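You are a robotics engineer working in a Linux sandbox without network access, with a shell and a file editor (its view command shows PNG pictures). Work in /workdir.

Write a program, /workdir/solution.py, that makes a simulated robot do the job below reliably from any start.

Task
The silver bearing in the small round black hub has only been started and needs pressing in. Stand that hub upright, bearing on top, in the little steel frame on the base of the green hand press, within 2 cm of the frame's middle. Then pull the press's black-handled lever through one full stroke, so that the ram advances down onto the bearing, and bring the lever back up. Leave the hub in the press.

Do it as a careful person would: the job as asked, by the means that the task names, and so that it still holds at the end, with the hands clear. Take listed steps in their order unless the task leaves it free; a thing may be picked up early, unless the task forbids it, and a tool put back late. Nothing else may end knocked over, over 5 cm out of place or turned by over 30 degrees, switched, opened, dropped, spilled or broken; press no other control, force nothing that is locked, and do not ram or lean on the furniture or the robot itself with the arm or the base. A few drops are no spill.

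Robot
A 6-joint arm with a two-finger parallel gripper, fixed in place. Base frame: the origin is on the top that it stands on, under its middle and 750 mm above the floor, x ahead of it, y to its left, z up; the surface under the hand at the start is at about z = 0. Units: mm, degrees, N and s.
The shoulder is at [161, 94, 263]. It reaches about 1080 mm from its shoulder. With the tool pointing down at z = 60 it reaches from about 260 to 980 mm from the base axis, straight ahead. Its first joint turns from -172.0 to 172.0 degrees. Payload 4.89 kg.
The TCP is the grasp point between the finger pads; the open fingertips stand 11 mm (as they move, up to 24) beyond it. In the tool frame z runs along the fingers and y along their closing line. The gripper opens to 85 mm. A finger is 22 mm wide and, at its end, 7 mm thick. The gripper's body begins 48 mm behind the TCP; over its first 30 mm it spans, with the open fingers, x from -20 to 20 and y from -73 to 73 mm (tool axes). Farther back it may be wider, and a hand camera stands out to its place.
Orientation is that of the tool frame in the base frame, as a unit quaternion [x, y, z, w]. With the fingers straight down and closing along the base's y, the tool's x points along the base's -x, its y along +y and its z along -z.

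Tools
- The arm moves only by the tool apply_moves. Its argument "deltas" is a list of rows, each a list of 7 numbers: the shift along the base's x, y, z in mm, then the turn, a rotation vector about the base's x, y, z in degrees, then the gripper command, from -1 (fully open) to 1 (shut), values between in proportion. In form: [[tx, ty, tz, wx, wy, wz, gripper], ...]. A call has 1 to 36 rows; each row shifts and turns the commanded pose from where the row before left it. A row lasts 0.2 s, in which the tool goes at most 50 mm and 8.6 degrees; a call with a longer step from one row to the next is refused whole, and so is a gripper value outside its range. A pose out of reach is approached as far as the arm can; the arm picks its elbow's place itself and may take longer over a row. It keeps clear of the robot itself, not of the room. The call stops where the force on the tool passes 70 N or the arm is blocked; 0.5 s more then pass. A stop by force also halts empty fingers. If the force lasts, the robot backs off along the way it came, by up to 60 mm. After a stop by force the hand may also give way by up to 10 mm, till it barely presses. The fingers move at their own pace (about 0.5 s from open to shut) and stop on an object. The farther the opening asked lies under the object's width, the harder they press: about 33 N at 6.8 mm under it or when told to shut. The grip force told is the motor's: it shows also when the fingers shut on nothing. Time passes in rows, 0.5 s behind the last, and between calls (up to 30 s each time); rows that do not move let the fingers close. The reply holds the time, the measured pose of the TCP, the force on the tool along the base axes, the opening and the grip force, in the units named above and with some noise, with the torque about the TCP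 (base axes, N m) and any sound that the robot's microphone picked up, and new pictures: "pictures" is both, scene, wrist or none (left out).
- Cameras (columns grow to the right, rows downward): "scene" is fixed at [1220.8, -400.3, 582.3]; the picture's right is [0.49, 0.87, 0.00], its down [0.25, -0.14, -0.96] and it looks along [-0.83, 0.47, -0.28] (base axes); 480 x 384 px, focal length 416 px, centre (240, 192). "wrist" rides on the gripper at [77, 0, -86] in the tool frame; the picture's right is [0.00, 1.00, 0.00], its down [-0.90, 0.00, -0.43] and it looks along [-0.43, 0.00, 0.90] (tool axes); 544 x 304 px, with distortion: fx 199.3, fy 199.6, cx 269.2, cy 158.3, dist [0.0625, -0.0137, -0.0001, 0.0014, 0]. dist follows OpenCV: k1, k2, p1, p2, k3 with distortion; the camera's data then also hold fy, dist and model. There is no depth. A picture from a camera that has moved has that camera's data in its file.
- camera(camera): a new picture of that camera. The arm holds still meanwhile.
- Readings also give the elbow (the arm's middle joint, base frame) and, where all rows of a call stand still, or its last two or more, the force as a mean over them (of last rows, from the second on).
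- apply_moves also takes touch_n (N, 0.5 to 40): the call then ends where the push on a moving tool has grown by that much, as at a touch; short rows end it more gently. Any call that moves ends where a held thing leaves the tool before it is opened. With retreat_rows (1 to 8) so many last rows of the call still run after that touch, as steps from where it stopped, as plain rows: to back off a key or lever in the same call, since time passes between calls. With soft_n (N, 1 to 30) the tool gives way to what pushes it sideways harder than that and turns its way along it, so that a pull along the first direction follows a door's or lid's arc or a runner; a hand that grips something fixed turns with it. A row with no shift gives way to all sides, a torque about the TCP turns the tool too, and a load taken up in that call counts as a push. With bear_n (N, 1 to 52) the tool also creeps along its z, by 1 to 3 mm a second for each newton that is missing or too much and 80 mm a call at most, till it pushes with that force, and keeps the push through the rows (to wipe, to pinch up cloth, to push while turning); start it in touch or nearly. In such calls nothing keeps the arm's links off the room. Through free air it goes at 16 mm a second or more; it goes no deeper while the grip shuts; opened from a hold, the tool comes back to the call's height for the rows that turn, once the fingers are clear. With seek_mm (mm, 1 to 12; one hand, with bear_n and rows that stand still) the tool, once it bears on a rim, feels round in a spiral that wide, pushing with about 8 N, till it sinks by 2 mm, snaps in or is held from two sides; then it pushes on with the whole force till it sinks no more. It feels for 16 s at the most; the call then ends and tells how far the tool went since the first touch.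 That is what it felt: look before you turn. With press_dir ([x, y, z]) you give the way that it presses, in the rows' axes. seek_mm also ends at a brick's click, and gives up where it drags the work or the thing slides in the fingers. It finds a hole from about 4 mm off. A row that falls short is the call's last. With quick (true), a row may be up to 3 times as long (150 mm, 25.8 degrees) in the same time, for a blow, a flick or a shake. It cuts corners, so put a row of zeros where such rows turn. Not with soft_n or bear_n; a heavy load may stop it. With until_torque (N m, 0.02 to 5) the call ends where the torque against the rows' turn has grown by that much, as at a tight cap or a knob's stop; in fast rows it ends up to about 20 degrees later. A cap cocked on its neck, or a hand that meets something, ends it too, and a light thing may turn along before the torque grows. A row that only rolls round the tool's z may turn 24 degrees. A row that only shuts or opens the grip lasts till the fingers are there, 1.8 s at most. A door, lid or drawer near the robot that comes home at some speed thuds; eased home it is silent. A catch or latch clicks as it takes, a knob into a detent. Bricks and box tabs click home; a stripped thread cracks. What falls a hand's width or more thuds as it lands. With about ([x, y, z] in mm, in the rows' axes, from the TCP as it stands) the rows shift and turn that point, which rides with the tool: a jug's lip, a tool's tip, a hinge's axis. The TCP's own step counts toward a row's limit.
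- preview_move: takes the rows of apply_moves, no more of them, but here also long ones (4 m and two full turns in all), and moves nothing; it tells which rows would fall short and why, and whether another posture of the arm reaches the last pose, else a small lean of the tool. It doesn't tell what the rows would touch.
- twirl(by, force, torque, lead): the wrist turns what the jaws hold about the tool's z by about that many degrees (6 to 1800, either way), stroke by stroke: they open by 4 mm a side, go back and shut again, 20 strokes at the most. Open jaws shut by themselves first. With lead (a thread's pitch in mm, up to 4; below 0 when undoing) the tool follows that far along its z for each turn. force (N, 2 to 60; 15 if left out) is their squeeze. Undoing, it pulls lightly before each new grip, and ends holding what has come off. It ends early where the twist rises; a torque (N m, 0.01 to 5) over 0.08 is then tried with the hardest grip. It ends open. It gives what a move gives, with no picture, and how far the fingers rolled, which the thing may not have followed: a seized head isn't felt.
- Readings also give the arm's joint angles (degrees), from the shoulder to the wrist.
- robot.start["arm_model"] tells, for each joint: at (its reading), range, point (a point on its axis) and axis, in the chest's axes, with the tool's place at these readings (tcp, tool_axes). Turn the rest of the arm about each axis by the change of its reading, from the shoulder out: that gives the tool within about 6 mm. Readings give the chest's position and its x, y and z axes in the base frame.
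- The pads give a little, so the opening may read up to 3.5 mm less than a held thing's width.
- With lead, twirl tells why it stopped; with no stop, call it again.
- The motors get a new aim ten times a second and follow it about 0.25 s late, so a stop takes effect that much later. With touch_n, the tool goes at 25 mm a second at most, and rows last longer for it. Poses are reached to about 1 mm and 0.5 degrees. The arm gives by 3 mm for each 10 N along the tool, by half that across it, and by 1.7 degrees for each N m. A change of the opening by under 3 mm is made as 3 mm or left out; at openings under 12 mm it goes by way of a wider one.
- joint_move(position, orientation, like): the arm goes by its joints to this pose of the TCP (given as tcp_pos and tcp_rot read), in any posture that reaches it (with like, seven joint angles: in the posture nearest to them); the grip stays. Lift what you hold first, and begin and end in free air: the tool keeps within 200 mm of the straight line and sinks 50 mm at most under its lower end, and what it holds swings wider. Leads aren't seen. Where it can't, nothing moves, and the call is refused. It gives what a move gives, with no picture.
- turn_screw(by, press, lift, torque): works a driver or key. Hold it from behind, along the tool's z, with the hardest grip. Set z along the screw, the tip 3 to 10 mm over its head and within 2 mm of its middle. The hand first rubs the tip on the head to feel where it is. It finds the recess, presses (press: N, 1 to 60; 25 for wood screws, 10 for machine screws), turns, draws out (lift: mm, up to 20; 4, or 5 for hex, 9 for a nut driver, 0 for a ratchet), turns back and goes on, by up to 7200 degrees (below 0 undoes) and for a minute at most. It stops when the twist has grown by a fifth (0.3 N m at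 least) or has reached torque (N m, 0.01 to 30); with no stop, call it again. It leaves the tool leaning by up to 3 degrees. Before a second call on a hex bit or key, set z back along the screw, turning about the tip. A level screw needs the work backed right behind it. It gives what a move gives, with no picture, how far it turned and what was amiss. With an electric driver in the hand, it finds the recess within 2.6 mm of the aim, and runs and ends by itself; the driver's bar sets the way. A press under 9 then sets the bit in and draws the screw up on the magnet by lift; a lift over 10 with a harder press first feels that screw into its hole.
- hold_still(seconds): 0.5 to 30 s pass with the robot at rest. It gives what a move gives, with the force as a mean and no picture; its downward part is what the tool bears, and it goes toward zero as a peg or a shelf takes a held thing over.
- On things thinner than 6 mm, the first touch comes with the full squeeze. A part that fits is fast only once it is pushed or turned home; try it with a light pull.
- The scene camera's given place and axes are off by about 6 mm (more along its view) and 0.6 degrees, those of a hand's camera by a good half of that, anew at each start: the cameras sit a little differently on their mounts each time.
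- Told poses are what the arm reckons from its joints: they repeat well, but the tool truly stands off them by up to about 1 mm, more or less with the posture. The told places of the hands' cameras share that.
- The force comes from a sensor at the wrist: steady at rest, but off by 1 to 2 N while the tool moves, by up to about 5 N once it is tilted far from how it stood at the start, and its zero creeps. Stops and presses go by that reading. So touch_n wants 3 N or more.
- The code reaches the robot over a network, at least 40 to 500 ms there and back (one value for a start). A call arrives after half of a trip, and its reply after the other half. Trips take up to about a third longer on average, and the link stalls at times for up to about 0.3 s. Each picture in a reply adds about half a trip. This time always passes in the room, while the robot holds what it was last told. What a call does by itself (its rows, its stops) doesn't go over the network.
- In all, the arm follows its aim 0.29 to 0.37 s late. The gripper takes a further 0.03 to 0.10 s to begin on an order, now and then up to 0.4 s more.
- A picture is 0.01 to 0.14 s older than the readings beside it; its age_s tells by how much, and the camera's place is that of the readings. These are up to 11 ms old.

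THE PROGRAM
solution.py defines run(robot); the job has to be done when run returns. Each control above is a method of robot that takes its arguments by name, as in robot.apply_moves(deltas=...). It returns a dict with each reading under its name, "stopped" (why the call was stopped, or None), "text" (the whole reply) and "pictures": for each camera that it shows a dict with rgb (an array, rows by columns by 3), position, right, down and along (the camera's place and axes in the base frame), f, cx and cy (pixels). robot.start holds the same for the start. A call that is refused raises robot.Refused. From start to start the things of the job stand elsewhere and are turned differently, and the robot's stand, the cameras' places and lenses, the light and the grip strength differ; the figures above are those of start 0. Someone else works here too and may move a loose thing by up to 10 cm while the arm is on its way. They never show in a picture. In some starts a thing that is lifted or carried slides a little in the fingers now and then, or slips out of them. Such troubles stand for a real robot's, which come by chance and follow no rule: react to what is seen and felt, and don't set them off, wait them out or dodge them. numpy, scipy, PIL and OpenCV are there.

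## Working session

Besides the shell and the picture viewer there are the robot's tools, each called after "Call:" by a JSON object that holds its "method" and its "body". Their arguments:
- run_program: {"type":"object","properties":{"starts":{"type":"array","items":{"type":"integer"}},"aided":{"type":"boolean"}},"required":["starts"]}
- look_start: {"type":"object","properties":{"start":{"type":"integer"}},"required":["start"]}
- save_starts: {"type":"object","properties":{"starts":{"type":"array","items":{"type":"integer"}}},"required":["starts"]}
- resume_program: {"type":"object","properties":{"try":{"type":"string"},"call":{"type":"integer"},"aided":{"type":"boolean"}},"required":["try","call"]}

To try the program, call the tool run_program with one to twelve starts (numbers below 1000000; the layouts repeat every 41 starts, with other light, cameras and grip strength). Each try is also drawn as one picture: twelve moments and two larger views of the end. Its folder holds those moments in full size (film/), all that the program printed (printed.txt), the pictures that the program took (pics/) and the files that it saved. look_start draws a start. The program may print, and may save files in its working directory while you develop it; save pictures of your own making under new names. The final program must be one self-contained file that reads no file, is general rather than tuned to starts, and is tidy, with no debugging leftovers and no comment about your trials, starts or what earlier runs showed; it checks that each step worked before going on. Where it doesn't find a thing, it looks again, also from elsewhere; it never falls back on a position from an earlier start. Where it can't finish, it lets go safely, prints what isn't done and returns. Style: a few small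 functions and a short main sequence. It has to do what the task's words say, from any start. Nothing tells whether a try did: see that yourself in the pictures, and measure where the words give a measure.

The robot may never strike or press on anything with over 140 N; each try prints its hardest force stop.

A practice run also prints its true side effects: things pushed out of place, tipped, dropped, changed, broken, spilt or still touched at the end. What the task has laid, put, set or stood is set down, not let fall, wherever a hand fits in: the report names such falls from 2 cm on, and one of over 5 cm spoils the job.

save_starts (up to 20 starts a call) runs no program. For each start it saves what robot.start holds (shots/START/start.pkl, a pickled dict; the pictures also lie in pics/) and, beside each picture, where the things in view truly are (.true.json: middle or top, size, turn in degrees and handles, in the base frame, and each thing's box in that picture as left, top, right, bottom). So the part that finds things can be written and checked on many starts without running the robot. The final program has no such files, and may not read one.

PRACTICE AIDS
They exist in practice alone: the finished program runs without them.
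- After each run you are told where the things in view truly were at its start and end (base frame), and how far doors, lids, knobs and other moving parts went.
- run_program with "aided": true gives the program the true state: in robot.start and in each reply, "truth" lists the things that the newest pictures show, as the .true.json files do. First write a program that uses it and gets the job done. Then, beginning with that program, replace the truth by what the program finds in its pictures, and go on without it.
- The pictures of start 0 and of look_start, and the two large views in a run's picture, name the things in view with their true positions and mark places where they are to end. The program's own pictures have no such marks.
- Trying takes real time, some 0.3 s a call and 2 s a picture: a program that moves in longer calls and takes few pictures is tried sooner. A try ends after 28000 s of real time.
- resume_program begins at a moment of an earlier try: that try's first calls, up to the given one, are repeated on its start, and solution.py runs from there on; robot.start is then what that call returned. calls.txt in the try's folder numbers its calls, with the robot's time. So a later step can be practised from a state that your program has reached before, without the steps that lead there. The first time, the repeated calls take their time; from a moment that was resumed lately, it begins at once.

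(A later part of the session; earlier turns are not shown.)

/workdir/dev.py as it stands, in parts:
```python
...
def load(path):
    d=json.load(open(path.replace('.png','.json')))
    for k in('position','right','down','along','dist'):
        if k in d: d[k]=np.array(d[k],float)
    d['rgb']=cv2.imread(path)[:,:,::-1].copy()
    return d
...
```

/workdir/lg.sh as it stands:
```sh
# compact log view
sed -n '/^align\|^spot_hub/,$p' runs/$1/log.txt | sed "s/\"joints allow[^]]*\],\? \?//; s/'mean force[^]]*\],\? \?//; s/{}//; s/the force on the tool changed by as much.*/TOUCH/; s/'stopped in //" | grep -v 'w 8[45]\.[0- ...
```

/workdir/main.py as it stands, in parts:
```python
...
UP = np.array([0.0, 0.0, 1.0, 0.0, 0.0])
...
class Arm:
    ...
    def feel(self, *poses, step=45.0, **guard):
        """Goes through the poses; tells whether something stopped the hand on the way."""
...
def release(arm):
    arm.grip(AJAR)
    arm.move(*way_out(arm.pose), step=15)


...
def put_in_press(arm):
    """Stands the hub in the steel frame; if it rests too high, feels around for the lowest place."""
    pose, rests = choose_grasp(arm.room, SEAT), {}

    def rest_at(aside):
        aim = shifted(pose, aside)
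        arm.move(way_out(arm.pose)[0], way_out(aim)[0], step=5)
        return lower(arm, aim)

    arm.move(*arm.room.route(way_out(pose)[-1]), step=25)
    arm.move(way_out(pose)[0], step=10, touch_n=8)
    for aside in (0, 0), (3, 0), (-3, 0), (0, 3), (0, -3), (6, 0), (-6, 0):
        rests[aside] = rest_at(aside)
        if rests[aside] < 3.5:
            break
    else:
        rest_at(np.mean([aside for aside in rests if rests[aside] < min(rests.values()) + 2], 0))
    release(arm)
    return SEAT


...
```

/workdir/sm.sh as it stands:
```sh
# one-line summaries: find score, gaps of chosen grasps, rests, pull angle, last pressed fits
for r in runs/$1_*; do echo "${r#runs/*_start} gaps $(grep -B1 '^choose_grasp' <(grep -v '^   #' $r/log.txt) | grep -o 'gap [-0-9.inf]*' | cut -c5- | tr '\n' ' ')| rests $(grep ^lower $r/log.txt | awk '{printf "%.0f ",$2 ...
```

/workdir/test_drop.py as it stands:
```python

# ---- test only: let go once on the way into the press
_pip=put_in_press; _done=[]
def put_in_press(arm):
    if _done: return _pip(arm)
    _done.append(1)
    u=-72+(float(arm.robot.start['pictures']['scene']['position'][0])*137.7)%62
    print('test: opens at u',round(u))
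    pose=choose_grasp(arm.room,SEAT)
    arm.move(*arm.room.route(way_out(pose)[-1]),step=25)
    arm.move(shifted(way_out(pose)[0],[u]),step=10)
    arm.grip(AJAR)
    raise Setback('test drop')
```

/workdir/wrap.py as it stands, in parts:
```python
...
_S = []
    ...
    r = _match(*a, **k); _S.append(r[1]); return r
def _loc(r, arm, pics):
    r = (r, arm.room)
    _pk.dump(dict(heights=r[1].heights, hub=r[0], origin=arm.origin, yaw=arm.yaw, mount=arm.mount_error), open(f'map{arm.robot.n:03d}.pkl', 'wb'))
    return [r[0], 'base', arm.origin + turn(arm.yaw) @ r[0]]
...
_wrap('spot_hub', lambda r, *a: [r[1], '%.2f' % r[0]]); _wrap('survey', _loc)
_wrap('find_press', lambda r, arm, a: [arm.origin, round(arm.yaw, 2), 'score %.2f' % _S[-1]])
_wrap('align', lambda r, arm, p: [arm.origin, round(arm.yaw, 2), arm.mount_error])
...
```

Call:
{"method": "run_program", "body": {"starts": [30,32,33,31,34,36,37,38,39,40]}}

```text
start 30: the program ran to its end; ended at 223 s after 212 calls; force stops 0; side effects: none; picture: runs/024_start30/film.png
truly, at the start (base frame, mm): red-dot spindle hub middle [314.0, -330.0, 11.0], turned -90.0 degrees; press anvil top [500.0, -370.0, 25.0], turned -90.0 degrees; press lever middle [567.0, -410.0, 326.0], turned to -0.0 degrees (shut 0.0, open 110.0)
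truly, at the end (base frame, mm): red-dot spindle hub middle [499.0, -370.0, 36.0], turned -174.0 degrees; press anvil top [500.0, -370.0, 25.0], turned -90.0 degrees; press lever middle [567.0, -410.0, 326.0], turned to -0.0 degrees (shut 0.0, open 110.0); lid middle [439.0, -485.0, 41.0], turned -90.0 degrees; press ram middle [500.0, -370.0, 165.0], slid to 0.0 (shut 0.0, open 50.0); white spacer middle [352.0, -438.0, 18.0], turned -90.0 degrees; parts tub middle [439.0, -485.0, 21.0], turned -90.0 degrees; alcohol pad middle [276.0, -600.0, 7.0], turned -90.0 degrees; white spacer middle [373.0, -401.0, 18.0], turned -90.0 degrees; board brush middle [210.0, -570.0, 17.0], turned -90.0 degrees; white spacer middle [361.0, -359.0, 18.0], turned -90.0 degrees; red-dot hub bearing middle [499.0, -370.0, 43.0], slid to 6.6 (shut 0.0, open 7.0); white spacer middle [382.0, -336.0, 18.0], turned -90.0 degrees; sponge middle [205.0, -695.0, 15.0]; white spacer middle [357.0, -298.0, 18.0], turned -90.0 degrees; curing box drawer middle [538.0, -720.0, 34.0], slid to 0.0 (shut 0.0, open 170.0)
truly, parts that move: press lever turns from 0 (shut) to 110 (open) degrees: -0 at the start, -0 to 99.8 on the way, -0 at the end; press ram slides from 0 (shut) to 50 (open) mm: 0 at the start, 0 to 43.5 on the way, 0 at the end; red-dot hub bearing slides from 0 (shut) to 7 (open) mm: 0 at the start, 0 to 6.6 on the way, 6.6 at the end; curing box drawer slides from 0 (shut) to 170 (open) mm: 0 at the start, 0 to 0 on the way, 0 at the end; colour dial turns from 0 (shut) to 200 (open) degrees: 0 at the start, 0 to 0 on the way, 0 at the end
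Setback: the fingers did not close on the hub's boss.
Done: the hub stands in the press, its bearing is pressed in and the lever is up.

start 32: the program ran to its end; ended at 313 s after 224 calls; force stops 0; side effects: none; picture: runs/024_start32/film.png
truly, at the start (base frame, mm): red-dot spindle hub middle [315.0, -330.0, 11.0], turned -90.0 degrees; press anvil top [500.0, -370.0, 25.0], turned -90.0 degrees; press lever middle [567.0, -410.0, 326.0], turned to -0.0 degrees (shut 0.0, open 110.0); motor clamp pads middle [602.0, 110.0, 168.0], slid to -0.0 (shut 0.0, open 4.0); motor clamp middle [617.0, 110.0, 163.0], turned to 95.0 degrees (shut 0.0, open 95.0)
truly, at the end (base frame, mm): red-dot spindle hub middle [498.0, -371.0, 36.0], turned 165.0 degrees; press anvil top [500.0, -370.0, 25.0], turned -90.0 degrees; press lever middle [567.0, -410.0, 326.0], turned to -0.0 degrees (shut 0.0, open 110.0); lid middle [440.0, -485.0, 41.0], turned -90.0 degrees; press ram middle [500.0, -370.0, 165.0], slid to 0.0 (shut 0.0, open 50.0); white spacer middle [353.0, -438.0, 18.0], turned -90.0 degrees; parts tub middle [440.0, -485.0, 21.0], turned -90.0 degrees; alcohol pad middle [276.0, -600.0, 7.0], turned -90.0 degrees; white spacer middle [374.0, -401.0, 18.0], turned -90.0 degrees; board brush middle [210.0, -570.0, 17.0], turned -90.0 degrees; white spacer middle [362.0, -359.0, 18.0], turned -90.0 degrees; red-dot hub bearing middle [498.0, -371.0, 43.0], slid to 6.6 (shut 0.0, open 7.0); white spacer middle [383.0, -336.0, 18.0], turned -90.0 degrees; white spacer middle [358.0, -298.0, 18.0], turned -90.0 degrees; curing box drawer middle [538.0, -720.0, 34.0], slid to 0.0 (shut 0.0, open 170.0); white spacer middle [372.0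, -272.0, 18.0], turned -90.0 degrees
truly, parts that move: press lever turns from 0 (shut) to 110 (open) degrees: -0 at the start, -0 to 99.7 on the way, -0 at the end; motor clamp pads slides from 0 (shut) to 4 (open) mm: -0 at the start, -0 to -0 on the way, -0 at the end; motor clamp turns from 0 (shut) to 95 (open) degrees: 95 at the start, 95 to 95 on the way, 95 at the end; press ram slides from 0 (shut) to 50 (open) mm: 0 at the start, 0 to 43.5 on the way, 0 at the end; curing box drawer slides from 0 (shut) to 170 (open) mm: 0 at the start, 0 to 0 on the way, 0 at the end; curing box start button slides from 0 (shut) to 4 (open) mm: -0 at the start, -0 to -0 on the way, -0 at the end; red-dot hub bearing slides from 0 (shut) to 7 (open) mm: 0 at the start, 0 to 6.6 on the way, 6.6 at the end; colour dial turns from 0 (shut) to 200 (open) degrees: 0 at the start, 0 to 0 on the way, 0 at the end
Done: the hub stands in the press, its bearing is pressed in and the lever is up.

start 33: the program ran to its end; ended at 185 s after 145 calls; force stops 0; side effects: none; picture: runs/024_start33/film.png
truly, at the start (base frame, mm): red-dot spindle hub middle [312.0, -330.0, 11.0], turned -90.0 degrees; press anvil top [500.0, -370.0, 25.0], turned -90.0 degrees; press lever middle [567.0, -410.0, 326.0], turned to -0.0 degrees (shut 0.0, open 110.0)
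truly, at the end (base frame, mm): red-dot spindle hub middle [499.0, -370.0, 36.0], turned 165.0 degrees; press anvil top [500.0, -370.0, 25.0], turned -90.0 degrees; press lever middle [567.0, -410.0, 326.0], turned to -0.0 degrees (shut 0.0, open 110.0); lid middle [437.0, -485.0, 41.0], turned -90.0 degrees; press ram middle [500.0, -370.0, 165.0], slid to 0.0 (shut 0.0, open 50.0); white spacer middle [350.0, -438.0, 18.0], turned -90.0 degrees; parts tub middle [437.0, -485.0, 21.0], turned -90.0 degrees; alcohol pad middle [276.0, -600.0, 7.0], turned -90.0 degrees; white spacer middle [371.0, -401.0, 18.0], turned -90.0 degrees; board brush middle [210.0, -570.0, 17.0], turned -90.0 degrees; white spacer middle [359.0, -359.0, 18.0], turned -90.0 degrees; red-dot hub bearing middle [499.0, -370.0, 43.0], slid to 6.6 (shut 0.0, open 7.0); white spacer middle [380.0, -336.0, 18.0], turned -90.0 degrees; white spacer middle [355.0, -298.0, 18.0], turned -90.0 degrees; curing box drawer middle [538.0, -720.0, 34.0], slid to 0.0 (shut 0.0, open 170.0); white spacer middle [369.0, -272.0, 18.0], turned -90.0 degrees
truly, parts that move: press lever turns from 0 (shut) to 110 (open) degrees: -0 at the start, -0 to 99.8 on the way, -0 at the end; press ram slides from 0 (shut) to 50 (open) mm: 0 at the start, 0 to 43.5 on the way, 0 at the end; red-dot hub bearing slides from 0 (shut) to 7 (open) mm: 0 at the start, 0 to 6.6 on the way, 6.6 at the end; curing box drawer slides from 0 (shut) to 170 (open) mm: 0 at the start, 0 to 0 on the way, 0 at the end; curing box start button slides from 0 (shut) to 4 (open) mm: -0 at the start, -0 to -0 on the way, -0 at the end; colour dial turns from 0 (shut) to 200 (open) degrees: 0 at the start, 0 to 0 on the way, 0 at the end
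Done: the hub stands in the press, its bearing is pressed in and the lever is up.

start 31: the program ran to its end; ended at 161 s after 144 calls; force stops 0; side effects: none; picture: runs/024_start31/film.png
truly, at the start (base frame, mm): red-dot spindle hub middle [313.0, -330.0, 11.0], turned -90.0 degrees; press anvil top [500.0, -370.0, 25.0], turned -90.0 degrees; press lever middle [567.0, -410.0, 326.0], turned to -0.0 degrees (shut 0.0, open 110.0)
truly, at the end (base frame, mm): red-dot spindle hub middle [500.0, -371.0, 36.0], turned -171.0 degrees; press anvil top [500.0, -370.0, 25.0], turned -90.0 degrees; press lever middle [567.0, -410.0, 326.0], turned to -0.0 degrees (shut 0.0, open 110.0); lid middle [438.0, -485.0, 41.0], turned -90.0 degrees; press ram middle [500.0, -370.0, 165.0], slid to 0.0 (shut 0.0, open 50.0); white spacer middle [351.0, -438.0, 18.0], turned -90.0 degrees; parts tub middle [438.0, -485.0, 21.0], turned -90.0 degrees; alcohol pad middle [276.0, -600.0, 7.0], turned -90.0 degrees; white spacer middle [372.0, -401.0, 18.0], turned -90.0 degrees; board brush middle [210.0, -570.0, 17.0], turned -90.0 degrees; white spacer middle [360.0, -359.0, 18.0], turned -90.0 degrees; red-dot hub bearing middle [500.0, -371.0, 43.0], slid to 6.6 (shut 0.0, open 7.0); white spacer middle [381.0, -336.0, 18.0], turned -90.0 degrees; white spacer middle [356.0, -298.0, 18.0], turned -90.0 degrees; curing box drawer middle [538.0, -720.0, 34.0], slid to 0.0 (shut 0.0, open 170.0); white spacer middle [370.0, -272.0, 18.0], turned -90.0 degrees
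truly, parts that move: press lever turns from 0 (shut) to 110 (open) degrees: -0 at the start, -0 to 99.8 on the way, -0 at the end; press ram slides from 0 (shut) to 50 (open) mm: 0 at the start, 0 to 43.5 on the way, 0 at the end; red-dot hub bearing slides from 0 (shut) to 7 (open) mm: 0 at the start, 0 to 6.6 on the way, 6.6 at the end; curing box drawer slides from 0 (shut) to 170 (open) mm: 0 at the start, 0 to 0 on the way, 0 at the end; curing box start button slides from 0 (shut) to 4 (open) mm: -0 at the start, -0 to -0 on the way, -0 at the end; colour dial turns from 0 (shut) to 200 (open) degrees: 0 at the start, 0 to 0 on the way, 0 at the end
Done: the hub stands in the press, its bearing is pressed in and the lever is up.

start 34: the program ran to its end; ended at 192 s after 144 calls; force stops 0; side effects: none; picture: runs/024_start34/film.png
truly, at the start (base frame, mm): red-dot spindle hub middle [314.0, -330.0, 11.0], turned -90.0 degrees; press anvil top [500.0, -370.0, 25.0], turned -90.0 degrees; press lever middle [567.0, -410.0, 326.0], turned to -0.0 degrees (shut 0.0, open 110.0); motor clamp pads middle [602.0, 110.0, 168.0], slid to -0.0 (shut 0.0, open 4.0); motor clamp middle [617.0, 110.0, 163.0], turned to 95.0 degrees (shut 0.0, open 95.0); motor clamp catch middle [470.0, 110.0, 107.0], slid to -0.0 (shut 0.0, open 9.0)
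truly, at the end (base frame, mm): red-dot spindle hub middle [500.0, -370.0, 36.0], turned -180.0 degrees; press anvil top [500.0, -370.0, 25.0], turned -90.0 degrees; press lever middle [567.0, -410.0, 326.0], turned to -0.0 degrees (shut 0.0, open 110.0); lid middle [439.0, -485.0, 41.0], turned -90.0 degrees; press ram middle [500.0, -370.0, 165.0], slid to 0.0 (shut 0.0, open 50.0); white spacer middle [352.0, -438.0, 18.0], turned -90.0 degrees; parts tub middle [439.0, -485.0, 21.0], turned -90.0 degrees; alcohol pad middle [276.0, -600.0, 7.0], turned -90.0 degrees; white spacer middle [373.0, -401.0, 18.0], turned -90.0 degrees; board brush middle [210.0, -570.0, 17.0], turned -90.0 degrees; white spacer middle [361.0, -359.0, 18.0], turned -90.0 degrees; red-dot hub bearing middle [500.0, -370.0, 43.0], slid to 6.6 (shut 0.0, open 7.0); white spacer middle [382.0, -336.0, 18.0], turned -90.0 degrees; white spacer middle [357.0, -298.0, 18.0], turned -90.0 degrees; curing box drawer middle [538.0, -720.0, 34.0], slid to 0.0 (shut 0.0, open 170.0); white spacer middle [371.0, -272.0, 18.0], turned -90.0 degrees
truly, parts that move: press lever turns from 0 (shut) to 110 (open) degrees: -0 at the start, -0 to 99.7 on the way, -0 at the end; motor clamp pads slides from 0 (shut) to 4 (open) mm: -0 at the start, -0 to -0 on the way, -0 at the end; motor clamp turns from 0 (shut) to 95 (open) degrees: 95 at the start, 95 to 95 on the way, 95 at the end; motor clamp catch slides from 0 (shut) to 9 (open) mm: -0 at the start, -0 to -0 on the way, -0 at the end; press ram slides from 0 (shut) to 50 (open) mm: 0 at the start, 0 to 43.5 on the way, 0 at the end; red-dot hub bearing slides from 0 (shut) to 7 (open) mm: 0 at the start, 0 to 6.6 on the way, 6.6 at the end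; curing box drawer slides from 0 (shut) to 170 (open) mm: 0 at the start, 0 to 0 on the way, 0 at the end; curing box start button slides from 0 (shut) to 4 (open) mm: -0 at the start, -0 to -0 on the way, -0 at the end
Done: the hub stands in the press, its bearing is pressed in and the lever is up.

start 36: the program ran to its end; ended at 167 s after 144 calls; force stops 0; side effects: none; picture: runs/024_start36/film.png
truly, at the start (base frame, mm): red-dot spindle hub middle [315.0, -330.0, 11.0], turned -90.0 degrees; press anvil top [500.0, -370.0, 25.0], turned -90.0 degrees; press lever middle [567.0, -410.0, 326.0], turned to -0.0 degrees (shut 0.0, open 110.0); press ram middle [500.0, -370.0, 165.0], slid to 0.0 (shut 0.0, open 50.0)
truly, at the end (base frame, mm): red-dot spindle hub middle [501.0, -370.0, 36.0], turned -180.0 degrees; press anvil top [500.0, -370.0, 25.0], turned -90.0 degrees; press lever middle [567.0, -410.0, 326.0], turned to -0.0 degrees (shut 0.0, open 110.0); lid middle [440.0, -485.0, 41.0], turned -90.0 degrees; press ram middle [500.0, -370.0, 165.0], slid to 0.0 (shut 0.0, open 50.0); white spacer middle [353.0, -438.0, 18.0], turned -90.0 degrees; parts tub middle [440.0, -485.0, 21.0], turned -90.0 degrees; alcohol pad middle [276.0, -600.0, 7.0], turned -90.0 degrees; white spacer middle [374.0, -401.0, 18.0], turned -90.0 degrees; board brush middle [210.0, -570.0, 17.0], turned -90.0 degrees; white spacer middle [362.0, -359.0, 18.0], turned -90.0 degrees; red-dot hub bearing middle [501.0, -370.0, 43.0], slid to 6.6 (shut 0.0, open 7.0); white spacer middle [383.0, -336.0, 18.0], turned -90.0 degrees; sponge middle [205.0, -695.0, 15.0]; white spacer middle [358.0, -298.0, 18.0], turned -90.0 degrees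; curing box drawer middle [538.0, -720.0, 34.0], slid to 0.0 (shut 0.0, open 170.0)
truly, parts that move: press lever turns from 0 (shut) to 110 (open) degrees: -0 at the start, -0 to 99.7 on the way, -0 at the end; press ram slides from 0 (shut) to 50 (open) mm: 0 at the start, 0 to 43.5 on the way, 0 at the end; red-dot hub bearing slides from 0 (shut) to 7 (open) mm: 0 at the start, 0 to 6.6 on the way, 6.6 at the end; curing box drawer slides from 0 (shut) to 170 (open) mm: 0 at the start, 0 to 0 on the way, 0 at the end; colour dial turns from 0 (shut) to 200 (open) degrees: 0 at the start, 0 to 0 on the way, 0 at the end
Done: the hub stands in the press, its bearing is pressed in and the lever is up.

start 37: the program ran to its end; ended at 321 s after 230 calls; force stops 0; side effects: none; picture: runs/024_start37/film.png
truly, at the start (base frame, mm): red-dot spindle hub middle [312.0, -330.0, 11.0], turned -90.0 degrees; press anvil top [500.0, -370.0, 25.0], turned -90.0 degrees; press lever middle [567.0, -410.0, 326.0], turned to -0.0 degrees (shut 0.0, open 110.0); motor clamp pads middle [602.0, 110.0, 168.0], slid to -0.0 (shut 0.0, open 4.0)
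truly, at the end (base frame, mm): red-dot spindle hub middle [499.0, -370.0, 36.0], turned 103.0 degrees; press anvil top [500.0, -370.0, 25.0], turned -90.0 degrees; press lever middle [567.0, -410.0, 326.0], turned to -0.0 degrees (shut 0.0, open 110.0); lid middle [437.0, -485.0, 41.0], turned -90.0 degrees; press ram middle [500.0, -370.0, 165.0], slid to 0.0 (shut 0.0, open 50.0); white spacer middle [350.0, -438.0, 18.0], turned -90.0 degrees; parts tub middle [437.0, -485.0, 21.0], turned -90.0 degrees; alcohol pad middle [276.0, -600.0, 7.0], turned -90.0 degrees; white spacer middle [371.0, -401.0, 18.0], turned -90.0 degrees; board brush middle [210.0, -570.0, 17.0], turned -90.0 degrees; white spacer middle [359.0, -359.0, 18.0], turned -90.0 degrees; red-dot hub bearing middle [499.0, -370.0, 43.0], slid to 6.6 (shut 0.0, open 7.0); white spacer middle [380.0, -336.0, 18.0], turned -90.0 degrees; white spacer middle [355.0, -298.0, 18.0], turned -90.0 degrees; white spacer middle [369.0, -272.0, 18.0], turned -90.0 degrees; curing box drawer middle [538.0, -720.0, 34.0], slid to 0.0 (shut 0.0, open 170.0)
truly, parts that move: press lever turns from 0 (shut) to 110 (open) degrees: -0 at the start, -0 to 99.7 on the way, -0 at the end; motor clamp pads slides from 0 (shut) to 4 (open) mm: -0 at the start, -0 to -0 on the way, -0 at the end; press ram slides from 0 (shut) to 50 (open) mm: 0 at the start, 0 to 43.5 on the way, 0 at the end; red-dot hub bearing slides from 0 (shut) to 7 (open) mm: 0 at the start, 0 to 6.6 on the way, 6.6 at the end; curing box drawer slides from 0 (shut) to 170 (open) mm: 0 at the start, 0 to 0 on the way, 0 at the end; colour dial turns from 0 (shut) to 200 (open) degrees: 0 at the start, 0 to 0 on the way, 0 at the end
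Setback: the fingers lost their hold.
Done: the hub stands in the press, its bearing is pressed in and the lever is up.

start 38: the program ran to its end; ended at 161 s after 144 calls; force stops 0; side effects: none; picture: runs/024_start38/film.png
truly, at the start (base frame, mm): red-dot spindle hub middle [312.0, -330.0, 11.0], turned -90.0 degrees; press anvil top [500.0, -370.0, 25.0], turned -90.0 degrees; press lever middle [567.0, -410.0, 326.0], turned to -0.0 degrees (shut 0.0, open 110.0)
truly, at the end (base frame, mm): red-dot spindle hub middle [501.0, -370.0, 36.0], turned 180.0 degrees; press anvil top [500.0, -370.0, 25.0], turned -90.0 degrees; press lever middle [567.0, -410.0, 326.0], turned to -0.0 degrees (shut 0.0, open 110.0); lid middle [437.0, -485.0, 41.0], turned -90.0 degrees; press ram middle [500.0, -370.0, 165.0], slid to 0.0 (shut 0.0, open 50.0); white spacer middle [350.0, -438.0, 18.0], turned -90.0 degrees; parts tub middle [437.0, -485.0, 21.0], turned -90.0 degrees; alcohol pad middle [276.0, -600.0, 7.0], turned -90.0 degrees; white spacer middle [371.0, -401.0, 18.0], turned -90.0 degrees; board brush middle [210.0, -570.0, 17.0], turned -90.0 degrees; white spacer middle [359.0, -359.0, 18.0], turned -90.0 degrees; red-dot hub bearing middle [501.0, -370.0, 43.0], slid to 6.6 (shut 0.0, open 7.0); white spacer middle [380.0, -336.0, 18.0], turned -90.0 degrees; sponge middle [205.0, -695.0, 15.0]; white spacer middle [355.0, -298.0, 18.0], turned -90.0 degrees; curing box drawer middle [538.0, -720.0, 34.0], slid to 0.0 (shut 0.0, open 170.0)
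truly, parts that move: press lever turns from 0 (shut) to 110 (open) degrees: -0 at the start, -0 to 99.7 on the way, -0 at the end; press ram slides from 0 (shut) to 50 (open) mm: 0 at the start, 0 to 43.5 on the way, 0 at the end; curing box drawer slides from 0 (shut) to 170 (open) mm: 0 at the start, 0 to 0 on the way, 0 at the end; red-dot hub bearing slides from 0 (shut) to 7 (open) mm: 0 at the start, 0 to 6.6 on the way, 6.6 at the end; curing box start button slides from 0 (shut) to 4 (open) mm: -0 at the start, -0 to -0 on the way, -0 at the end; colour dial turns from 0 (shut) to 200 (open) degrees: 0 at the start, 0 to 0 on the way, 0 at the end
Done: the hub stands in the press, its bearing is pressed in and the lever is up.

start 39: the program ran to its end; ended at 191 s after 144 calls; force stops 0; side effects: none; picture: runs/024_start39/film.png
truly, at the start (base frame, mm): red-dot spindle hub middle [312.0, -330.0, 11.0], turned -90.0 degrees; press anvil top [500.0, -370.0, 25.0], turned -90.0 degrees; press lever middle [567.0, -410.0, 326.0], turned to -0.0 degrees (shut 0.0, open 110.0)
truly, at the end (base frame, mm): red-dot spindle hub middle [501.0, -370.0, 36.0], turned 160.0 degrees; press anvil top [500.0, -370.0, 25.0], turned -90.0 degrees; press lever middle [567.0, -410.0, 326.0], turned to -0.0 degrees (shut 0.0, open 110.0); lid middle [437.0, -485.0, 41.0], turned -90.0 degrees; press ram middle [500.0, -370.0, 165.0], slid to 0.0 (shut 0.0, open 50.0); white spacer middle [350.0, -438.0, 18.0], turned -90.0 degrees; parts tub middle [437.0, -485.0, 21.0], turned -90.0 degrees; alcohol pad middle [276.0, -600.0, 7.0], turned -90.0 degrees; white spacer middle [371.0, -401.0, 18.0], turned -90.0 degrees; board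 brush middle [210.0, -570.0, 17.0], turned -90.0 degrees; white spacer middle [359.0, -359.0, 18.0], turned -90.0 degrees; red-dot hub bearing middle [501.0, -370.0, 43.0], slid to 6.6 (shut 0.0, open 7.0); white spacer middle [380.0, -336.0, 18.0], turned -90.0 degrees; white spacer middle [355.0, -298.0, 18.0], turned -90.0 degrees; curing box drawer middle [538.0, -720.0, 34.0], slid to 0.0 (shut 0.0, open 170.0); white spacer middle [369.0, -272.0, 18.0], turned -90.0 degrees
truly, parts that move: press lever turns from 0 (shut) to 110 (open) degrees: -0 at the start, -0 to 99.7 on the way, -0 at the end; press ram slides from 0 (shut) to 50 (open) mm: 0 at the start, 0 to 43.5 on the way, 0 at the end; red-dot hub bearing slides from 0 (shut) to 7 (open) mm: 0 at the start, 0 to 6.6 on the way, 6.6 at the end; curing box drawer slides from 0 (shut) to 170 (open) mm: 0 at the start, 0 to 0 on the way, 0 at the end; curing box start button slides from 0 (shut) to 4 (open) mm: -0 at the start, -0 to -0 on the way, -0 at the end; colour dial turns from 0 (shut) to 200 (open) degrees: 0 at the start, 0 to 0 on the way, 0 at the end
Done: the hub stands in the press, its bearing is pressed in and the lever is up.

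start 40: the program ran to its end; ended at 210 s after 210 calls; force stops 0; side effects: none; picture: runs/024_start40/film.png
truly, at the start (base frame, mm): red-dot spindle hub middle [312.0, -330.0, 11.0], turned -90.0 degrees; press anvil top [500.0, -370.0, 25.0], turned -90.0 degrees; press lever middle [567.0, -410.0, 326.0], turned to -0.0 degrees (shut 0.0, open 110.0); press ram middle [500.0, -370.0, 165.0], slid to 0.0 (shut 0.0, open 50.0)
truly, at the end (base frame, mm): red-dot spindle hub middle [501.0, -371.0, 36.0], turned 165.0 degrees; press anvil top [500.0, -370.0, 25.0], turned -90.0 degrees; press lever middle [567.0, -410.0, 326.0], turned to -0.0 degrees (shut 0.0, open 110.0); lid middle [437.0, -485.0, 41.0], turned -90.0 degrees; press ram middle [500.0, -370.0, 165.0], slid to 0.0 (shut 0.0, open 50.0); white spacer middle [350.0, -438.0, 18.0], turned -90.0 degrees; parts tub middle [437.0, -485.0, 21.0], turned -90.0 degrees; alcohol pad middle [276.0, -600.0, 7.0], turned -90.0 degrees; white spacer middle [371.0, -401.0, 18.0], turned -90.0 degrees; board brush middle [210.0, -570.0, 17.0], turned -90.0 degrees; white spacer middle [359.0, -359.0, 18.0], turned -90.0 degrees; red-dot hub bearing middle [501.0, -371.0, 43.0], slid to 6.6 (shut 0.0, open 7.0); white spacer middle [380.0, -336.0, 18.0], turned -90.0 degrees; white spacer middle [355.0, -298.0, 18.0], turned -90.0 degrees; white spacer middle [369.0, -272.0, 18.0], turned -90.0 degrees; curing box drawer middle [538.0, -720.0, 34.0], slid to 0.0 (shut 0.0, open 170.0)
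truly, parts that move: press lever turns from 0 (shut) to 110 (open) degrees: -0 at the start, -0 to 99.7 on the way, -0 at the end; press ram slides from 0 (shut) to 50 (open) mm: 0 at the start, 0 to 43.5 on the way, 0 at the end; curing box drawer slides from 0 (shut) to 170 (open) mm: 0 at the start, 0 to 0 on the way, 0 at the end; red-dot hub bearing slides from 0 (shut) to 7 (open) mm: 0 at the start, 0 to 6.6 on the way, 6.6 at the end; curing box start button slides from 0 (shut) to 4 (open) mm: -0 at the start, -0 to -0 on the way, -0 at the end; colour dial turns from 0 (shut) to 200 (open) degrees: 0 at the start, 0 to 0 on the way, 0 at the end
Setback: the hub is not where it was seen.
Done: the hub stands in the press, its bearing is pressed in and the lever is up.
```

View /workdir/runs/024_start32/film.png

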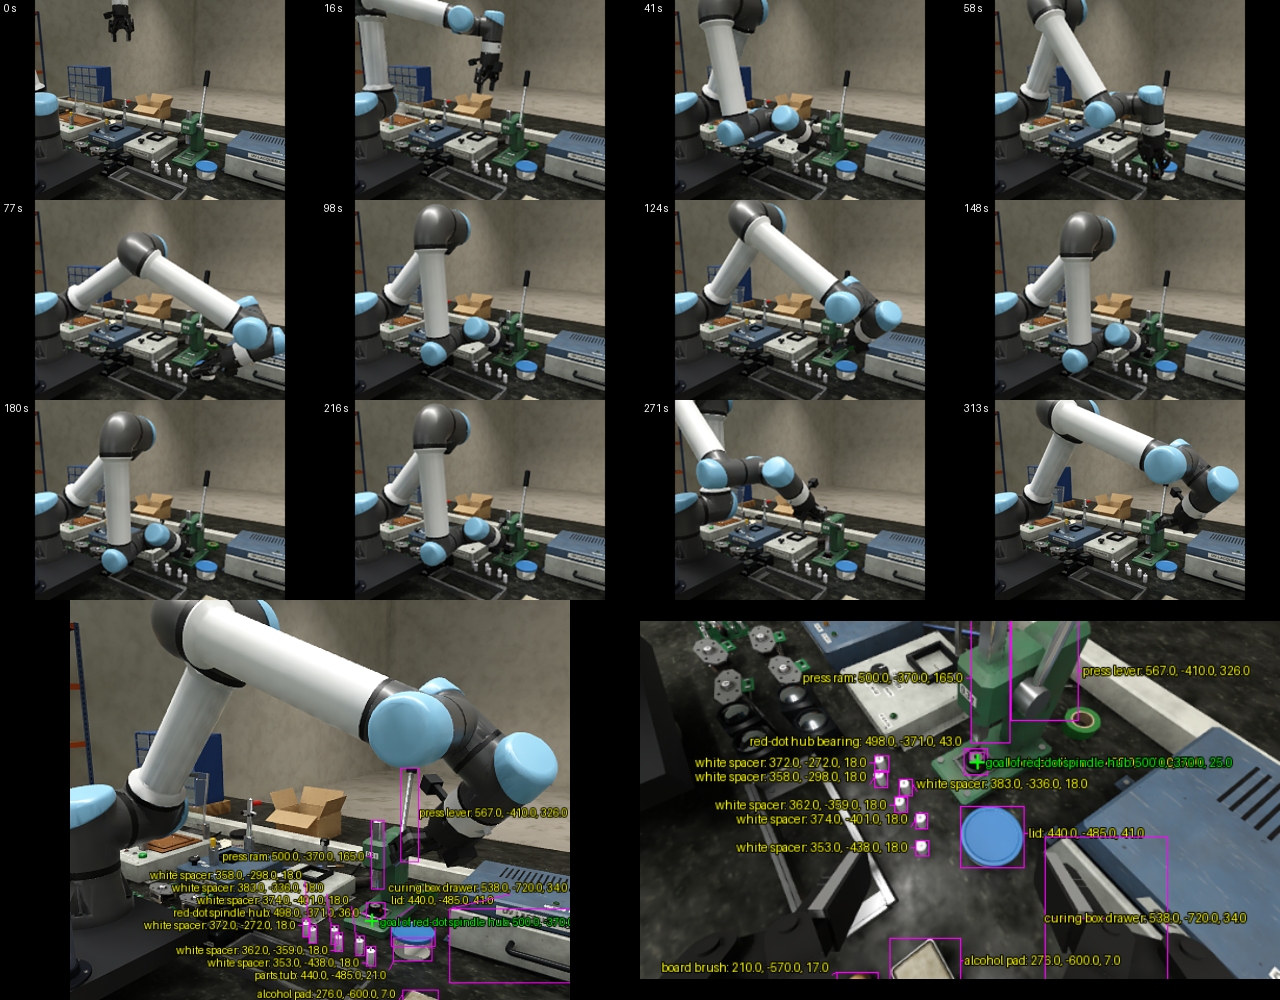

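```bash
cd /workdir
awk 'NR>88 && NR<182{printf "%s:%s ",$1,substr($4,1,1)}' runs/024_start32/calls.txt; echo; awk 'NR>66 && NR<100{printf "%s:%s:%s ",$1,$2,substr($4,1,1)}' runs/024_start37/calls.txt
```

```text
89:a 90:a 91:a 92:a 93:a 94:a 95:a 96:a 97:a 98:a 99:a 100:a 101:a 102:a 103:a 104:a 105:a 106:a 107:a 108:p 109:a 110:c 111:p 112:a 113:c 114:p 115:p 116:a 117:a 118:a 119:a 120:p 121:p 122:a 123:a 124:a 125:a 126:a 127:a 128:a 129:a 130:a 131:a 132:a 133:a 134:a 135:a 136:a 137:a 138:a 139:a 140:a 141:p 142:a 143:c 144:p 145:a 146:c 147:p 148:p 149:a 150:a 151:a 152:a 153:p 154:p 155:a 156:a 157:a 158:a 159:a 160:a 161:a 162:a 163:a 164:a 165:a 166:a 167:a 168:a 169:a 170:a 171:a 172:a 173:a 174:a 175:p 176:a 177:c 178:p 179:a 180:c 181:p 
67:76.6:a 68:77.0:c 69:80.4:a 70:81.8:a 71:83.4:a 72:84.1:p 73:84.5:p 74:84.9:p 75:87.5:a 76:93.7:a 77:95.1:a 78:97.0:a 79:97.4:p 80:97.9:p 81:101.7:a 82:102.1:c 83:105.6:a 84:107.0:a 85:108.7:a 86:109.2:p 87:109.7:p 88:113.9:a 89:115.8:a 90:117.2:a 91:117.7:p 92:121.3:a 93:121.7:p 94:123.6:a 95:124.0:c 96:124.6:p 97:126.5:a 98:126.9:c 99:127.5:p 
```

```bash
cd /workdir; python3 - <<'E'
s=open('main.py').read()
s=s.replace('''    """Stands the hub in the steel frame; if it rests too high, feels around for the lowest place."""''','''    """Stands the hub in the steel frame and presses it level; if it rests too high, first feels
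    around for the lowest place."""''')
s=s.replace('''min(rests.values()) + 2], 0))
    release(arm)''','''min(rests.values()) + 2], 0))
    arm.feel(arm.pose - 10 * UP, step=2, touch_n=14)
    release(arm)''')
open('main.py','w').write(s)
E
sed -i 's/    print(.test: opens at u.,round(u))/    if not -30<u<-19: return _pip(arm)\n&/' test_drop.py; cat main.py wrap.py test_drop.py > solution.py; python3 -c "
import json
print(round(-72+(json.load(open('/workdir/runs/024_start32/pics/000_scene.json'))['position'][0]*137.7)%62))"
```

```text
-51
```

Call:
{"method": "run_program", "body": {"starts": [32,2054,2060,2883], "aided": true}}

```text
start 32: the program crashed; ended at 0 s after 0 calls; force stops 0; side effects: none; picture: runs/025_start32/film.png
truly, at the start (base frame, mm): red-dot spindle hub middle [315.0, -330.0, 11.0], turned -90.0 degrees; press anvil top [500.0, -370.0, 25.0], turned -90.0 degrees; press lever middle [567.0, -410.0, 326.0], turned to -0.0 degrees (shut 0.0, open 110.0); motor clamp pads middle [602.0, 110.0, 168.0], slid to -0.0 (shut 0.0, open 4.0); motor clamp middle [617.0, 110.0, 163.0], turned to 95.0 degrees (shut 0.0, open 95.0)
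truly, at the end (base frame, mm): red-dot spindle hub middle [315.0, -330.0, 11.0], turned -90.0 degrees; press anvil top [500.0, -370.0, 25.0], turned -90.0 degrees; press lever middle [567.0, -410.0, 326.0], turned to -0.0 degrees (shut 0.0, open 110.0); motor clamp pads middle [602.0, 110.0, 168.0], slid to -0.0 (shut 0.0, open 4.0); motor clamp middle [617.0, 110.0, 163.0], turned to 95.0 degrees (shut 0.0, open 95.0)
truly, parts that move: press lever turns from 0 (shut) to 110 (open) degrees: -0 at the start, -0 to -0 on the way, -0 at the end; motor clamp pads slides from 0 (shut) to 4 (open) mm: -0 at the start, -0 to -0 on the way, -0 at the end; motor clamp turns from 0 (shut) to 95 (open) degrees: 95 at the start, 95 to 95 on the way, 95 at the end
Traceback (most recent call last):
  File "solution.py", line 906, in <module>
    _match = match
             ^^^^^
NameError: name 'match' is not defined

start 2054: the program crashed; ended at 0 s after 0 calls; force stops 0; side effects: none; picture: runs/025_start2054/film.png
truly, at the start (base frame, mm): red-dot spindle hub middle [488.0, 21.0, 11.0], turned -45.0 degrees; press anvil top [615.0, 92.0, 25.0], turned -45.0 degrees; press lever middle [691.0, 111.0, 326.0], turned to -0.0 degrees (shut 0.0, open 110.0); press ram middle [615.0, 92.0, 165.0], slid to 0.0 (shut 0.0, open 50.0)
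truly, at the end (base frame, mm): red-dot spindle hub middle [488.0, 21.0, 11.0], turned -45.0 degrees; press anvil top [615.0, 92.0, 25.0], turned -45.0 degrees; press lever middle [691.0, 111.0, 326.0], turned to -0.0 degrees (shut 0.0, open 110.0); press ram middle [615.0, 92.0, 165.0], slid to 0.0 (shut 0.0, open 50.0)
truly, parts that move: press lever turns from 0 (shut) to 110 (open) degrees: -0 at the start, -0 to -0 on the way, -0 at the end; press ram slides from 0 (shut) to 50 (open) mm: 0 at the start, 0 to 0 on the way, 0 at the end
Traceback (most recent call last):
  File "solution.py", line 906, in <module>
    _match = match
             ^^^^^
NameError: name 'match' is not defined

start 2060: the program crashed; ended at 0 s after 0 calls; force stops 0; side effects: none; picture: runs/025_start2060/film.png
truly, at the start (base frame, mm): red-dot spindle hub middle [311.0, -310.0, 11.0], turned -172.0 degrees; press anvil top [500.0, -370.0, 25.0], turned -90.0 degrees; press lever middle [567.0, -410.0, 326.0], turned to -0.0 degrees (shut 0.0, open 110.0)
truly, at the end (base frame, mm): red-dot spindle hub middle [311.0, -310.0, 11.0], turned -172.0 degrees; press anvil top [500.0, -370.0, 25.0], turned -90.0 degrees; press lever middle [567.0, -410.0, 326.0], turned to -0.0 degrees (shut 0.0, open 110.0)
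truly, parts that move: press lever turns from 0 (shut) to 110 (open) degrees: -0 at the start, -0 to -0 on the way, -0 at the end
Traceback (most recent call last):
  File "solution.py", line 906, in <module>
    _match = match
             ^^^^^
NameError: name 'match' is not defined

start 2883: the program crashed; ended at 0 s after 0 calls; force stops 0; side effects: none; picture: runs/025_start2883/film.png
truly, at the start (base frame, mm): red-dot spindle hub middle [317.0, -358.0, 11.0], turned 7.0 degrees; press anvil top [500.0, -370.0, 25.0], turned -90.0 degrees; press lever middle [567.0, -410.0, 326.0], turned to -0.0 degrees (shut 0.0, open 110.0)
truly, at the end (base frame, mm): red-dot spindle hub middle [317.0, -358.0, 11.0], turned 7.0 degrees; press anvil top [500.0, -370.0, 25.0], turned -90.0 degrees; press lever middle [567.0, -410.0, 326.0], turned to -0.0 degrees (shut 0.0, open 110.0)
truly, parts that move: press lever turns from 0 (shut) to 110 (open) degrees: -0 at the start, -0 to -0 on the way, -0 at the end
Traceback (most recent call last):
  File "solution.py", line 906, in <module>
    _match = match
             ^^^^^
NameError: name 'match' is not defined
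```

```bash
cd /workdir; bash sm.sh 025 | cut -d'|' -f1,2; for s in 32 2054 2060 2883; do echo $s; grep -B4 "^put_in_press \[" runs/025_start$s/log.txt | sed 's/ aim \[[^]]*\]//; s/ j \[.*TOUCH.*/ T/; s/ j \[.*//; s/, /,/g' | grep -v "^put_in\|^--" | awk 'NR%4!=0' | cut -c1-100;  bash lg.sh 025_start$s all 200 | grep "^fit_hub 2" | sed 's/.*T tilt/tilt/' | tr '\n' ';'; echo; done
```

```text
2054 gaps | rests 
2060 gaps | rests 
2883 gaps | rests 
32 gaps | rests 
32

2054

2060

2883
grep: runs/025_start2054/log.txt: No such file or directory
grep: runs/025_start2054/log.txt: No such file or directory
grep: runs/025_start2054/log.txt: No such file or directory
grep: runs/025_start2054/log.txt: No such file or directory
grep: runs/025_start2060/log.txt: No such file or directory
grep: runs/025_start2060/log.txt: No such file or directory
grep: runs/025_start2060/log.txt: No such file or directory
grep: runs/025_start2060/log.txt: No such file or directory
grep: runs/025_start2883/log.txt: No such file or directory
grep: runs/025_start2883/log.txt: No such file or directory
grep: runs/025_start2883/log.txt: No such file or directory
grep: runs/025_start2883/log.txt: No such file or directory
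grep: runs/025_start32/log.txt: No such file or directory
grep: runs/025_start32/log.txt: No such file or directory
grep: runs/025_start32/log.txt: No such file or directory
grep: runs/025_start32/log.txt: No such file or directory
grep: runs/025_start32/log.txt: No such file or directory
sed: can't read runs/025_start32/log.txt: No such file or directory
grep: runs/025_start2054/log.txt: No such file or directory
sed: can't read runs/025_start2054/log.txt: No such file or directory
grep: runs/025_start2060/log.txt: No such file or directory
sed: can't read runs/025_start2060/log.txt: No such file or directory
grep: runs/025_start2883/log.txt: No such file or directory
sed: can't read runs/025_start2883/log.txt: No such file or directory
```

```bash
cd /workdir; python3 - <<'E'
s=open('wrap.py').read()
a=s.index('_S = []'); b=s.index('def _loc(')
s=(s[:a]+s[b:]).replace(", 'score %.2f' % _S[-1]","")
open('wrap.py','w').write(s)
E
cat main.py wrap.py test_drop.py > solution.py; python3 solution.py && echo loads
```

```text
loads
```

Call:
{"method": "run_program", "body": {"starts": [32,2054,2060,2883], "aided": true}}

```text
start 32: the program ran to its end; ended at 161 s after 145 calls; force stops 0; side effects: none; picture: runs/026_start32/film.png
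truly, at the start (base frame, mm): red-dot spindle hub middle [315.0, -330.0, 11.0], turned -90.0 degrees; press anvil top [500.0, -370.0, 25.0], turned -90.0 degrees; press lever middle [567.0, -410.0, 326.0], turned to -0.0 degrees (shut 0.0, open 110.0); motor clamp pads middle [602.0, 110.0, 168.0], slid to -0.0 (shut 0.0, open 4.0); motor clamp middle [617.0, 110.0, 163.0], turned to 95.0 degrees (shut 0.0, open 95.0)
truly, at the end (base frame, mm): red-dot spindle hub middle [499.0, -369.0, 36.0], turned -174.0 degrees; press anvil top [500.0, -370.0, 25.0], turned -90.0 degrees; press lever middle [567.0, -410.0, 326.0], turned to -0.0 degrees (shut 0.0, open 110.0); lid middle [440.0, -485.0, 41.0], turned -90.0 degrees; press ram middle [500.0, -370.0, 165.0], slid to 0.0 (shut 0.0, open 50.0); white spacer middle [353.0, -438.0, 18.0], turned -90.0 degrees; parts tub middle [440.0, -485.0, 21.0], turned -90.0 degrees; alcohol pad middle [276.0, -600.0, 7.0], turned -90.0 degrees; white spacer middle [374.0, -401.0, 18.0], turned -90.0 degrees; board brush middle [210.0, -570.0, 17.0], turned -90.0 degrees; white spacer middle [362.0, -359.0, 18.0], turned -90.0 degrees; red-dot hub bearing middle [499.0, -369.0, 43.0], slid to 6.6 (shut 0.0, open 7.0); white spacer middle [383.0, -336.0, 18.0], turned -90.0 degrees; white spacer middle [358.0, -298.0, 18.0], turned -90.0 degrees; curing box drawer middle [538.0, -720.0, 34.0], slid to 0.0 (shut 0.0, open 170.0); white spacer middle [372.0, -272.0, 18.0], turned -90.0 degrees
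truly, parts that move: press lever turns from 0 (shut) to 110 (open) degrees: -0 at the start, -0 to 99.8 on the way, -0 at the end; motor clamp pads slides from 0 (shut) to 4 (open) mm: -0 at the start, -0 to -0 on the way, -0 at the end; motor clamp turns from 0 (shut) to 95 (open) degrees: 95 at the start, 95 to 95 on the way, 95 at the end; press ram slides from 0 (shut) to 50 (open) mm: 0 at the start, 0 to 43.5 on the way, 0 at the end; curing box drawer slides from 0 (shut) to 170 (open) mm: 0 at the start, 0 to 0 on the way, 0 at the end; curing box start button slides from 0 (shut) to 4 (open) mm: -0 at the start, -0 to -0 on the way, -0 at the end; red-dot hub bearing slides from 0 (shut) to 7 (open) mm: 0 at the start, 0 to 6.6 on the way, 6.6 at the end; colour dial turns from 0 (shut) to 200 (open) degrees: 0 at the start, 0 to 0 on the way, 0 at the end
Done: the hub stands in the press, its bearing is pressed in and the lever is up.

start 2054: the program ran to its end; ended at 246 s after 222 calls; force stops 0; side effects: none; picture: runs/026_start2054/film.png
truly, at the start (base frame, mm): red-dot spindle hub middle [488.0, 21.0, 11.0], turned -45.0 degrees; press anvil top [615.0, 92.0, 25.0], turned -45.0 degrees; press lever middle [691.0, 111.0, 326.0], turned to -0.0 degrees (shut 0.0, open 110.0); press ram middle [615.0, 92.0, 165.0], slid to 0.0 (shut 0.0, open 50.0)
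truly, at the end (base frame, mm): red-dot spindle hub middle [616.0, 93.0, 36.0], turned -34.0 degrees; press anvil top [615.0, 92.0, 25.0], turned -45.0 degrees; press lever middle [691.0, 111.0, 326.0], turned to -0.0 degrees (shut 0.0, open 110.0); press ram middle [615.0, 92.0, 165.0], slid to 0.0 (shut 0.0, open 50.0); lid middle [686.0, 0.0, 41.0], turned -45.0 degrees; white spacer middle [591.0, -28.0, 18.0], turned -45.0 degrees; alcohol pad middle [619.0, -229.0, 7.0], turned -45.0 degrees; board brush middle [552.0, -255.0, 17.0], turned -45.0 degrees; parts tub middle [686.0, 0.0, 21.0], turned -45.0 degrees; white spacer middle [580.0, 13.0, 18.0], turned -45.0 degrees; white spacer middle [542.0, 34.0, 18.0], turned -45.0 degrees; red-dot hub bearing middle [616.0, 93.0, 43.0], slid to 6.6 (shut 0.0, open 7.0); white spacer middle [540.0, 65.0, 18.0], turned -45.0 degrees; white spacer middle [496.0, 74.0, 18.0], turned -45.0 degrees; curing box drawer middle [890.0, -129.0, 34.0], slid to 0.0 (shut 0.0, open 170.0); white spacer middle [487.0, 103.0, 18.0], turned -45.0 degrees
truly, parts that move: press lever turns from 0 (shut) to 110 (open) degrees: -0 at the start, -0 to 99.7 on the way, -0 at the end; press ram slides from 0 (shut) to 50 (open) mm: 0 at the start, 0 to 43.5 on the way, 0 at the end; red-dot hub bearing slides from 0 (shut) to 7 (open) mm: 0 at the start, 0 to 6.6 on the way, 6.6 at the end; curing box drawer slides from 0 (shut) to 170 (open) mm: 0 at the start, 0 to 0 on the way, 0 at the end; colour dial turns from 0 (shut) to 200 (open) degrees: 0 at the start, 0 to 0 on the way, 0 at the end
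test: opens at u -28
Setback: test drop.
Done: the hub stands in the press, its bearing is pressed in and the lever is up.

start 2060: the program ran to its end; ended at 424 s after 294 calls; force stops 0; side effects: none; picture: runs/026_start2060/film.png
truly, at the start (base frame, mm): red-dot spindle hub middle [311.0, -310.0, 11.0], turned -172.0 degrees; press anvil top [500.0, -370.0, 25.0], turned -90.0 degrees; press lever middle [567.0, -410.0, 326.0], turned to -0.0 degrees (shut 0.0, open 110.0)
truly, at the end (base frame, mm): red-dot spindle hub middle [500.0, -371.0, 36.0], turned -168.0 degrees; press anvil top [500.0, -370.0, 25.0], turned -90.0 degrees; press lever middle [567.0, -410.0, 326.0], turned to -0.0 degrees (shut 0.0, open 110.0); press ram middle [500.0, -370.0, 165.0], slid to 0.0 (shut 0.0, open 50.0); lid middle [486.0, -485.0, 41.0], turned -90.0 degrees; white spacer middle [399.0, -438.0, 18.0], turned -90.0 degrees; alcohol pad middle [276.0, -600.0, 7.0], turned -90.0 degrees; board brush middle [210.0, -570.0, 17.0], turned -90.0 degrees; parts tub middle [486.0, -485.0, 21.0], turned -90.0 degrees; white spacer middle [420.0, -401.0, 18.0], turned -90.0 degrees; white spacer middle [408.0, -359.0, 18.0], turned -90.0 degrees; red-dot hub bearing middle [500.0, -371.0, 43.0], slid to 6.6 (shut 0.0, open 7.0); white spacer middle [429.0, -336.0, 18.0], turned -90.0 degrees; white spacer middle [404.0, -298.0, 18.0], turned -90.0 degrees; curing box drawer middle [538.0, -720.0, 34.0], slid to 0.0 (shut 0.0, open 170.0); white spacer middle [418.0, -272.0, 18.0], turned -90.0 degrees
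truly, parts that move: press lever turns from 0 (shut) to 110 (open) degrees: -0 at the start, -0 to 99.8 on the way, -0 at the end; press ram slides from 0 (shut) to 50 (open) mm: 0 at the start, 0 to 43.6 on the way, 0 at the end; curing box drawer slides from 0 (shut) to 170 (open) mm: 0 at the start, 0 to 0 on the way, 0 at the end; curing box start button slides from 0 (shut) to 4 (open) mm: -0 at the start, -0 to -0 on the way, -0 at the end; red-dot hub bearing slides from 0 (shut) to 7 (open) mm: 0 at the start, 0 to 6.6 on the way, 6.6 at the end; colour dial turns from 0 (shut) to 200 (open) degrees: 0 at the start, 0 to 0 on the way, 0 at the end
test: opens at u -20
Setback: test drop.
Done: the hub stands in the press, its bearing is pressed in and the lever is up.

start 2883: the program ran to its end; ended at 328 s after 272 calls; force stops 0; side effects: none; picture: runs/026_start2883/film.png
truly, at the start (base frame, mm): red-dot spindle hub middle [317.0, -358.0, 11.0], turned 7.0 degrees; press anvil top [500.0, -370.0, 25.0], turned -90.0 degrees; press lever middle [567.0, -410.0, 326.0], turned to -0.0 degrees (shut 0.0, open 110.0)
truly, at the end (base frame, mm): red-dot spindle hub middle [499.0, -371.0, 36.0], turned -105.0 degrees; press anvil top [500.0, -370.0, 25.0], turned -90.0 degrees; press lever middle [567.0, -410.0, 326.0], turned to -0.0 degrees (shut 0.0, open 110.0); lid middle [437.0, -485.0, 41.0], turned -90.0 degrees; press ram middle [500.0, -370.0, 165.0], slid to 0.0 (shut 0.0, open 50.0); white spacer middle [350.0, -438.0, 18.0], turned -90.0 degrees; parts tub middle [437.0, -485.0, 21.0], turned -90.0 degrees; alcohol pad middle [276.0, -600.0, 7.0], turned -90.0 degrees; white spacer middle [371.0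, -401.0, 18.0], turned -90.0 degrees; board brush middle [210.0, -570.0, 17.0], turned -90.0 degrees; white spacer middle [359.0, -359.0, 18.0], turned -90.0 degrees; red-dot hub bearing middle [499.0, -371.0, 43.0], slid to 6.6 (shut 0.0, open 7.0); white spacer middle [380.0, -336.0, 18.0], turned -90.0 degrees; white spacer middle [355.0, -298.0, 18.0], turned -90.0 degrees; curing box drawer middle [538.0, -720.0, 34.0], slid to 0.0 (shut 0.0, open 170.0); white spacer middle [369.0, -272.0, 18.0], turned -90.0 degrees
truly, parts that move: press lever turns from 0 (shut) to 110 (open) degrees: -0 at the start, -0 to 99.7 on the way, -0 at the end; press ram slides from 0 (shut) to 50 (open) mm: 0 at the start, 0 to 43.5 on the way, 0 at the end; red-dot hub bearing slides from 0 (shut) to 7 (open) mm: 0 at the start, 0 to 6.6 on the way, 6.6 at the end; curing box drawer slides from 0 (shut) to 170 (open) mm: 0 at the start, 0 to 0 on the way, 0 at the end; curing box start button slides from 0 (shut) to 4 (open) mm: -0 at the start, -0 to -0 on the way, -0 at the end; colour dial turns from 0 (shut) to 200 (open) degrees: 0 at the start, 0 to 0 on the way, 0 at the end
test: opens at u -25
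Setback: test drop.
Done: the hub stands in the press, its bearing is pressed in and the lever is up.
```

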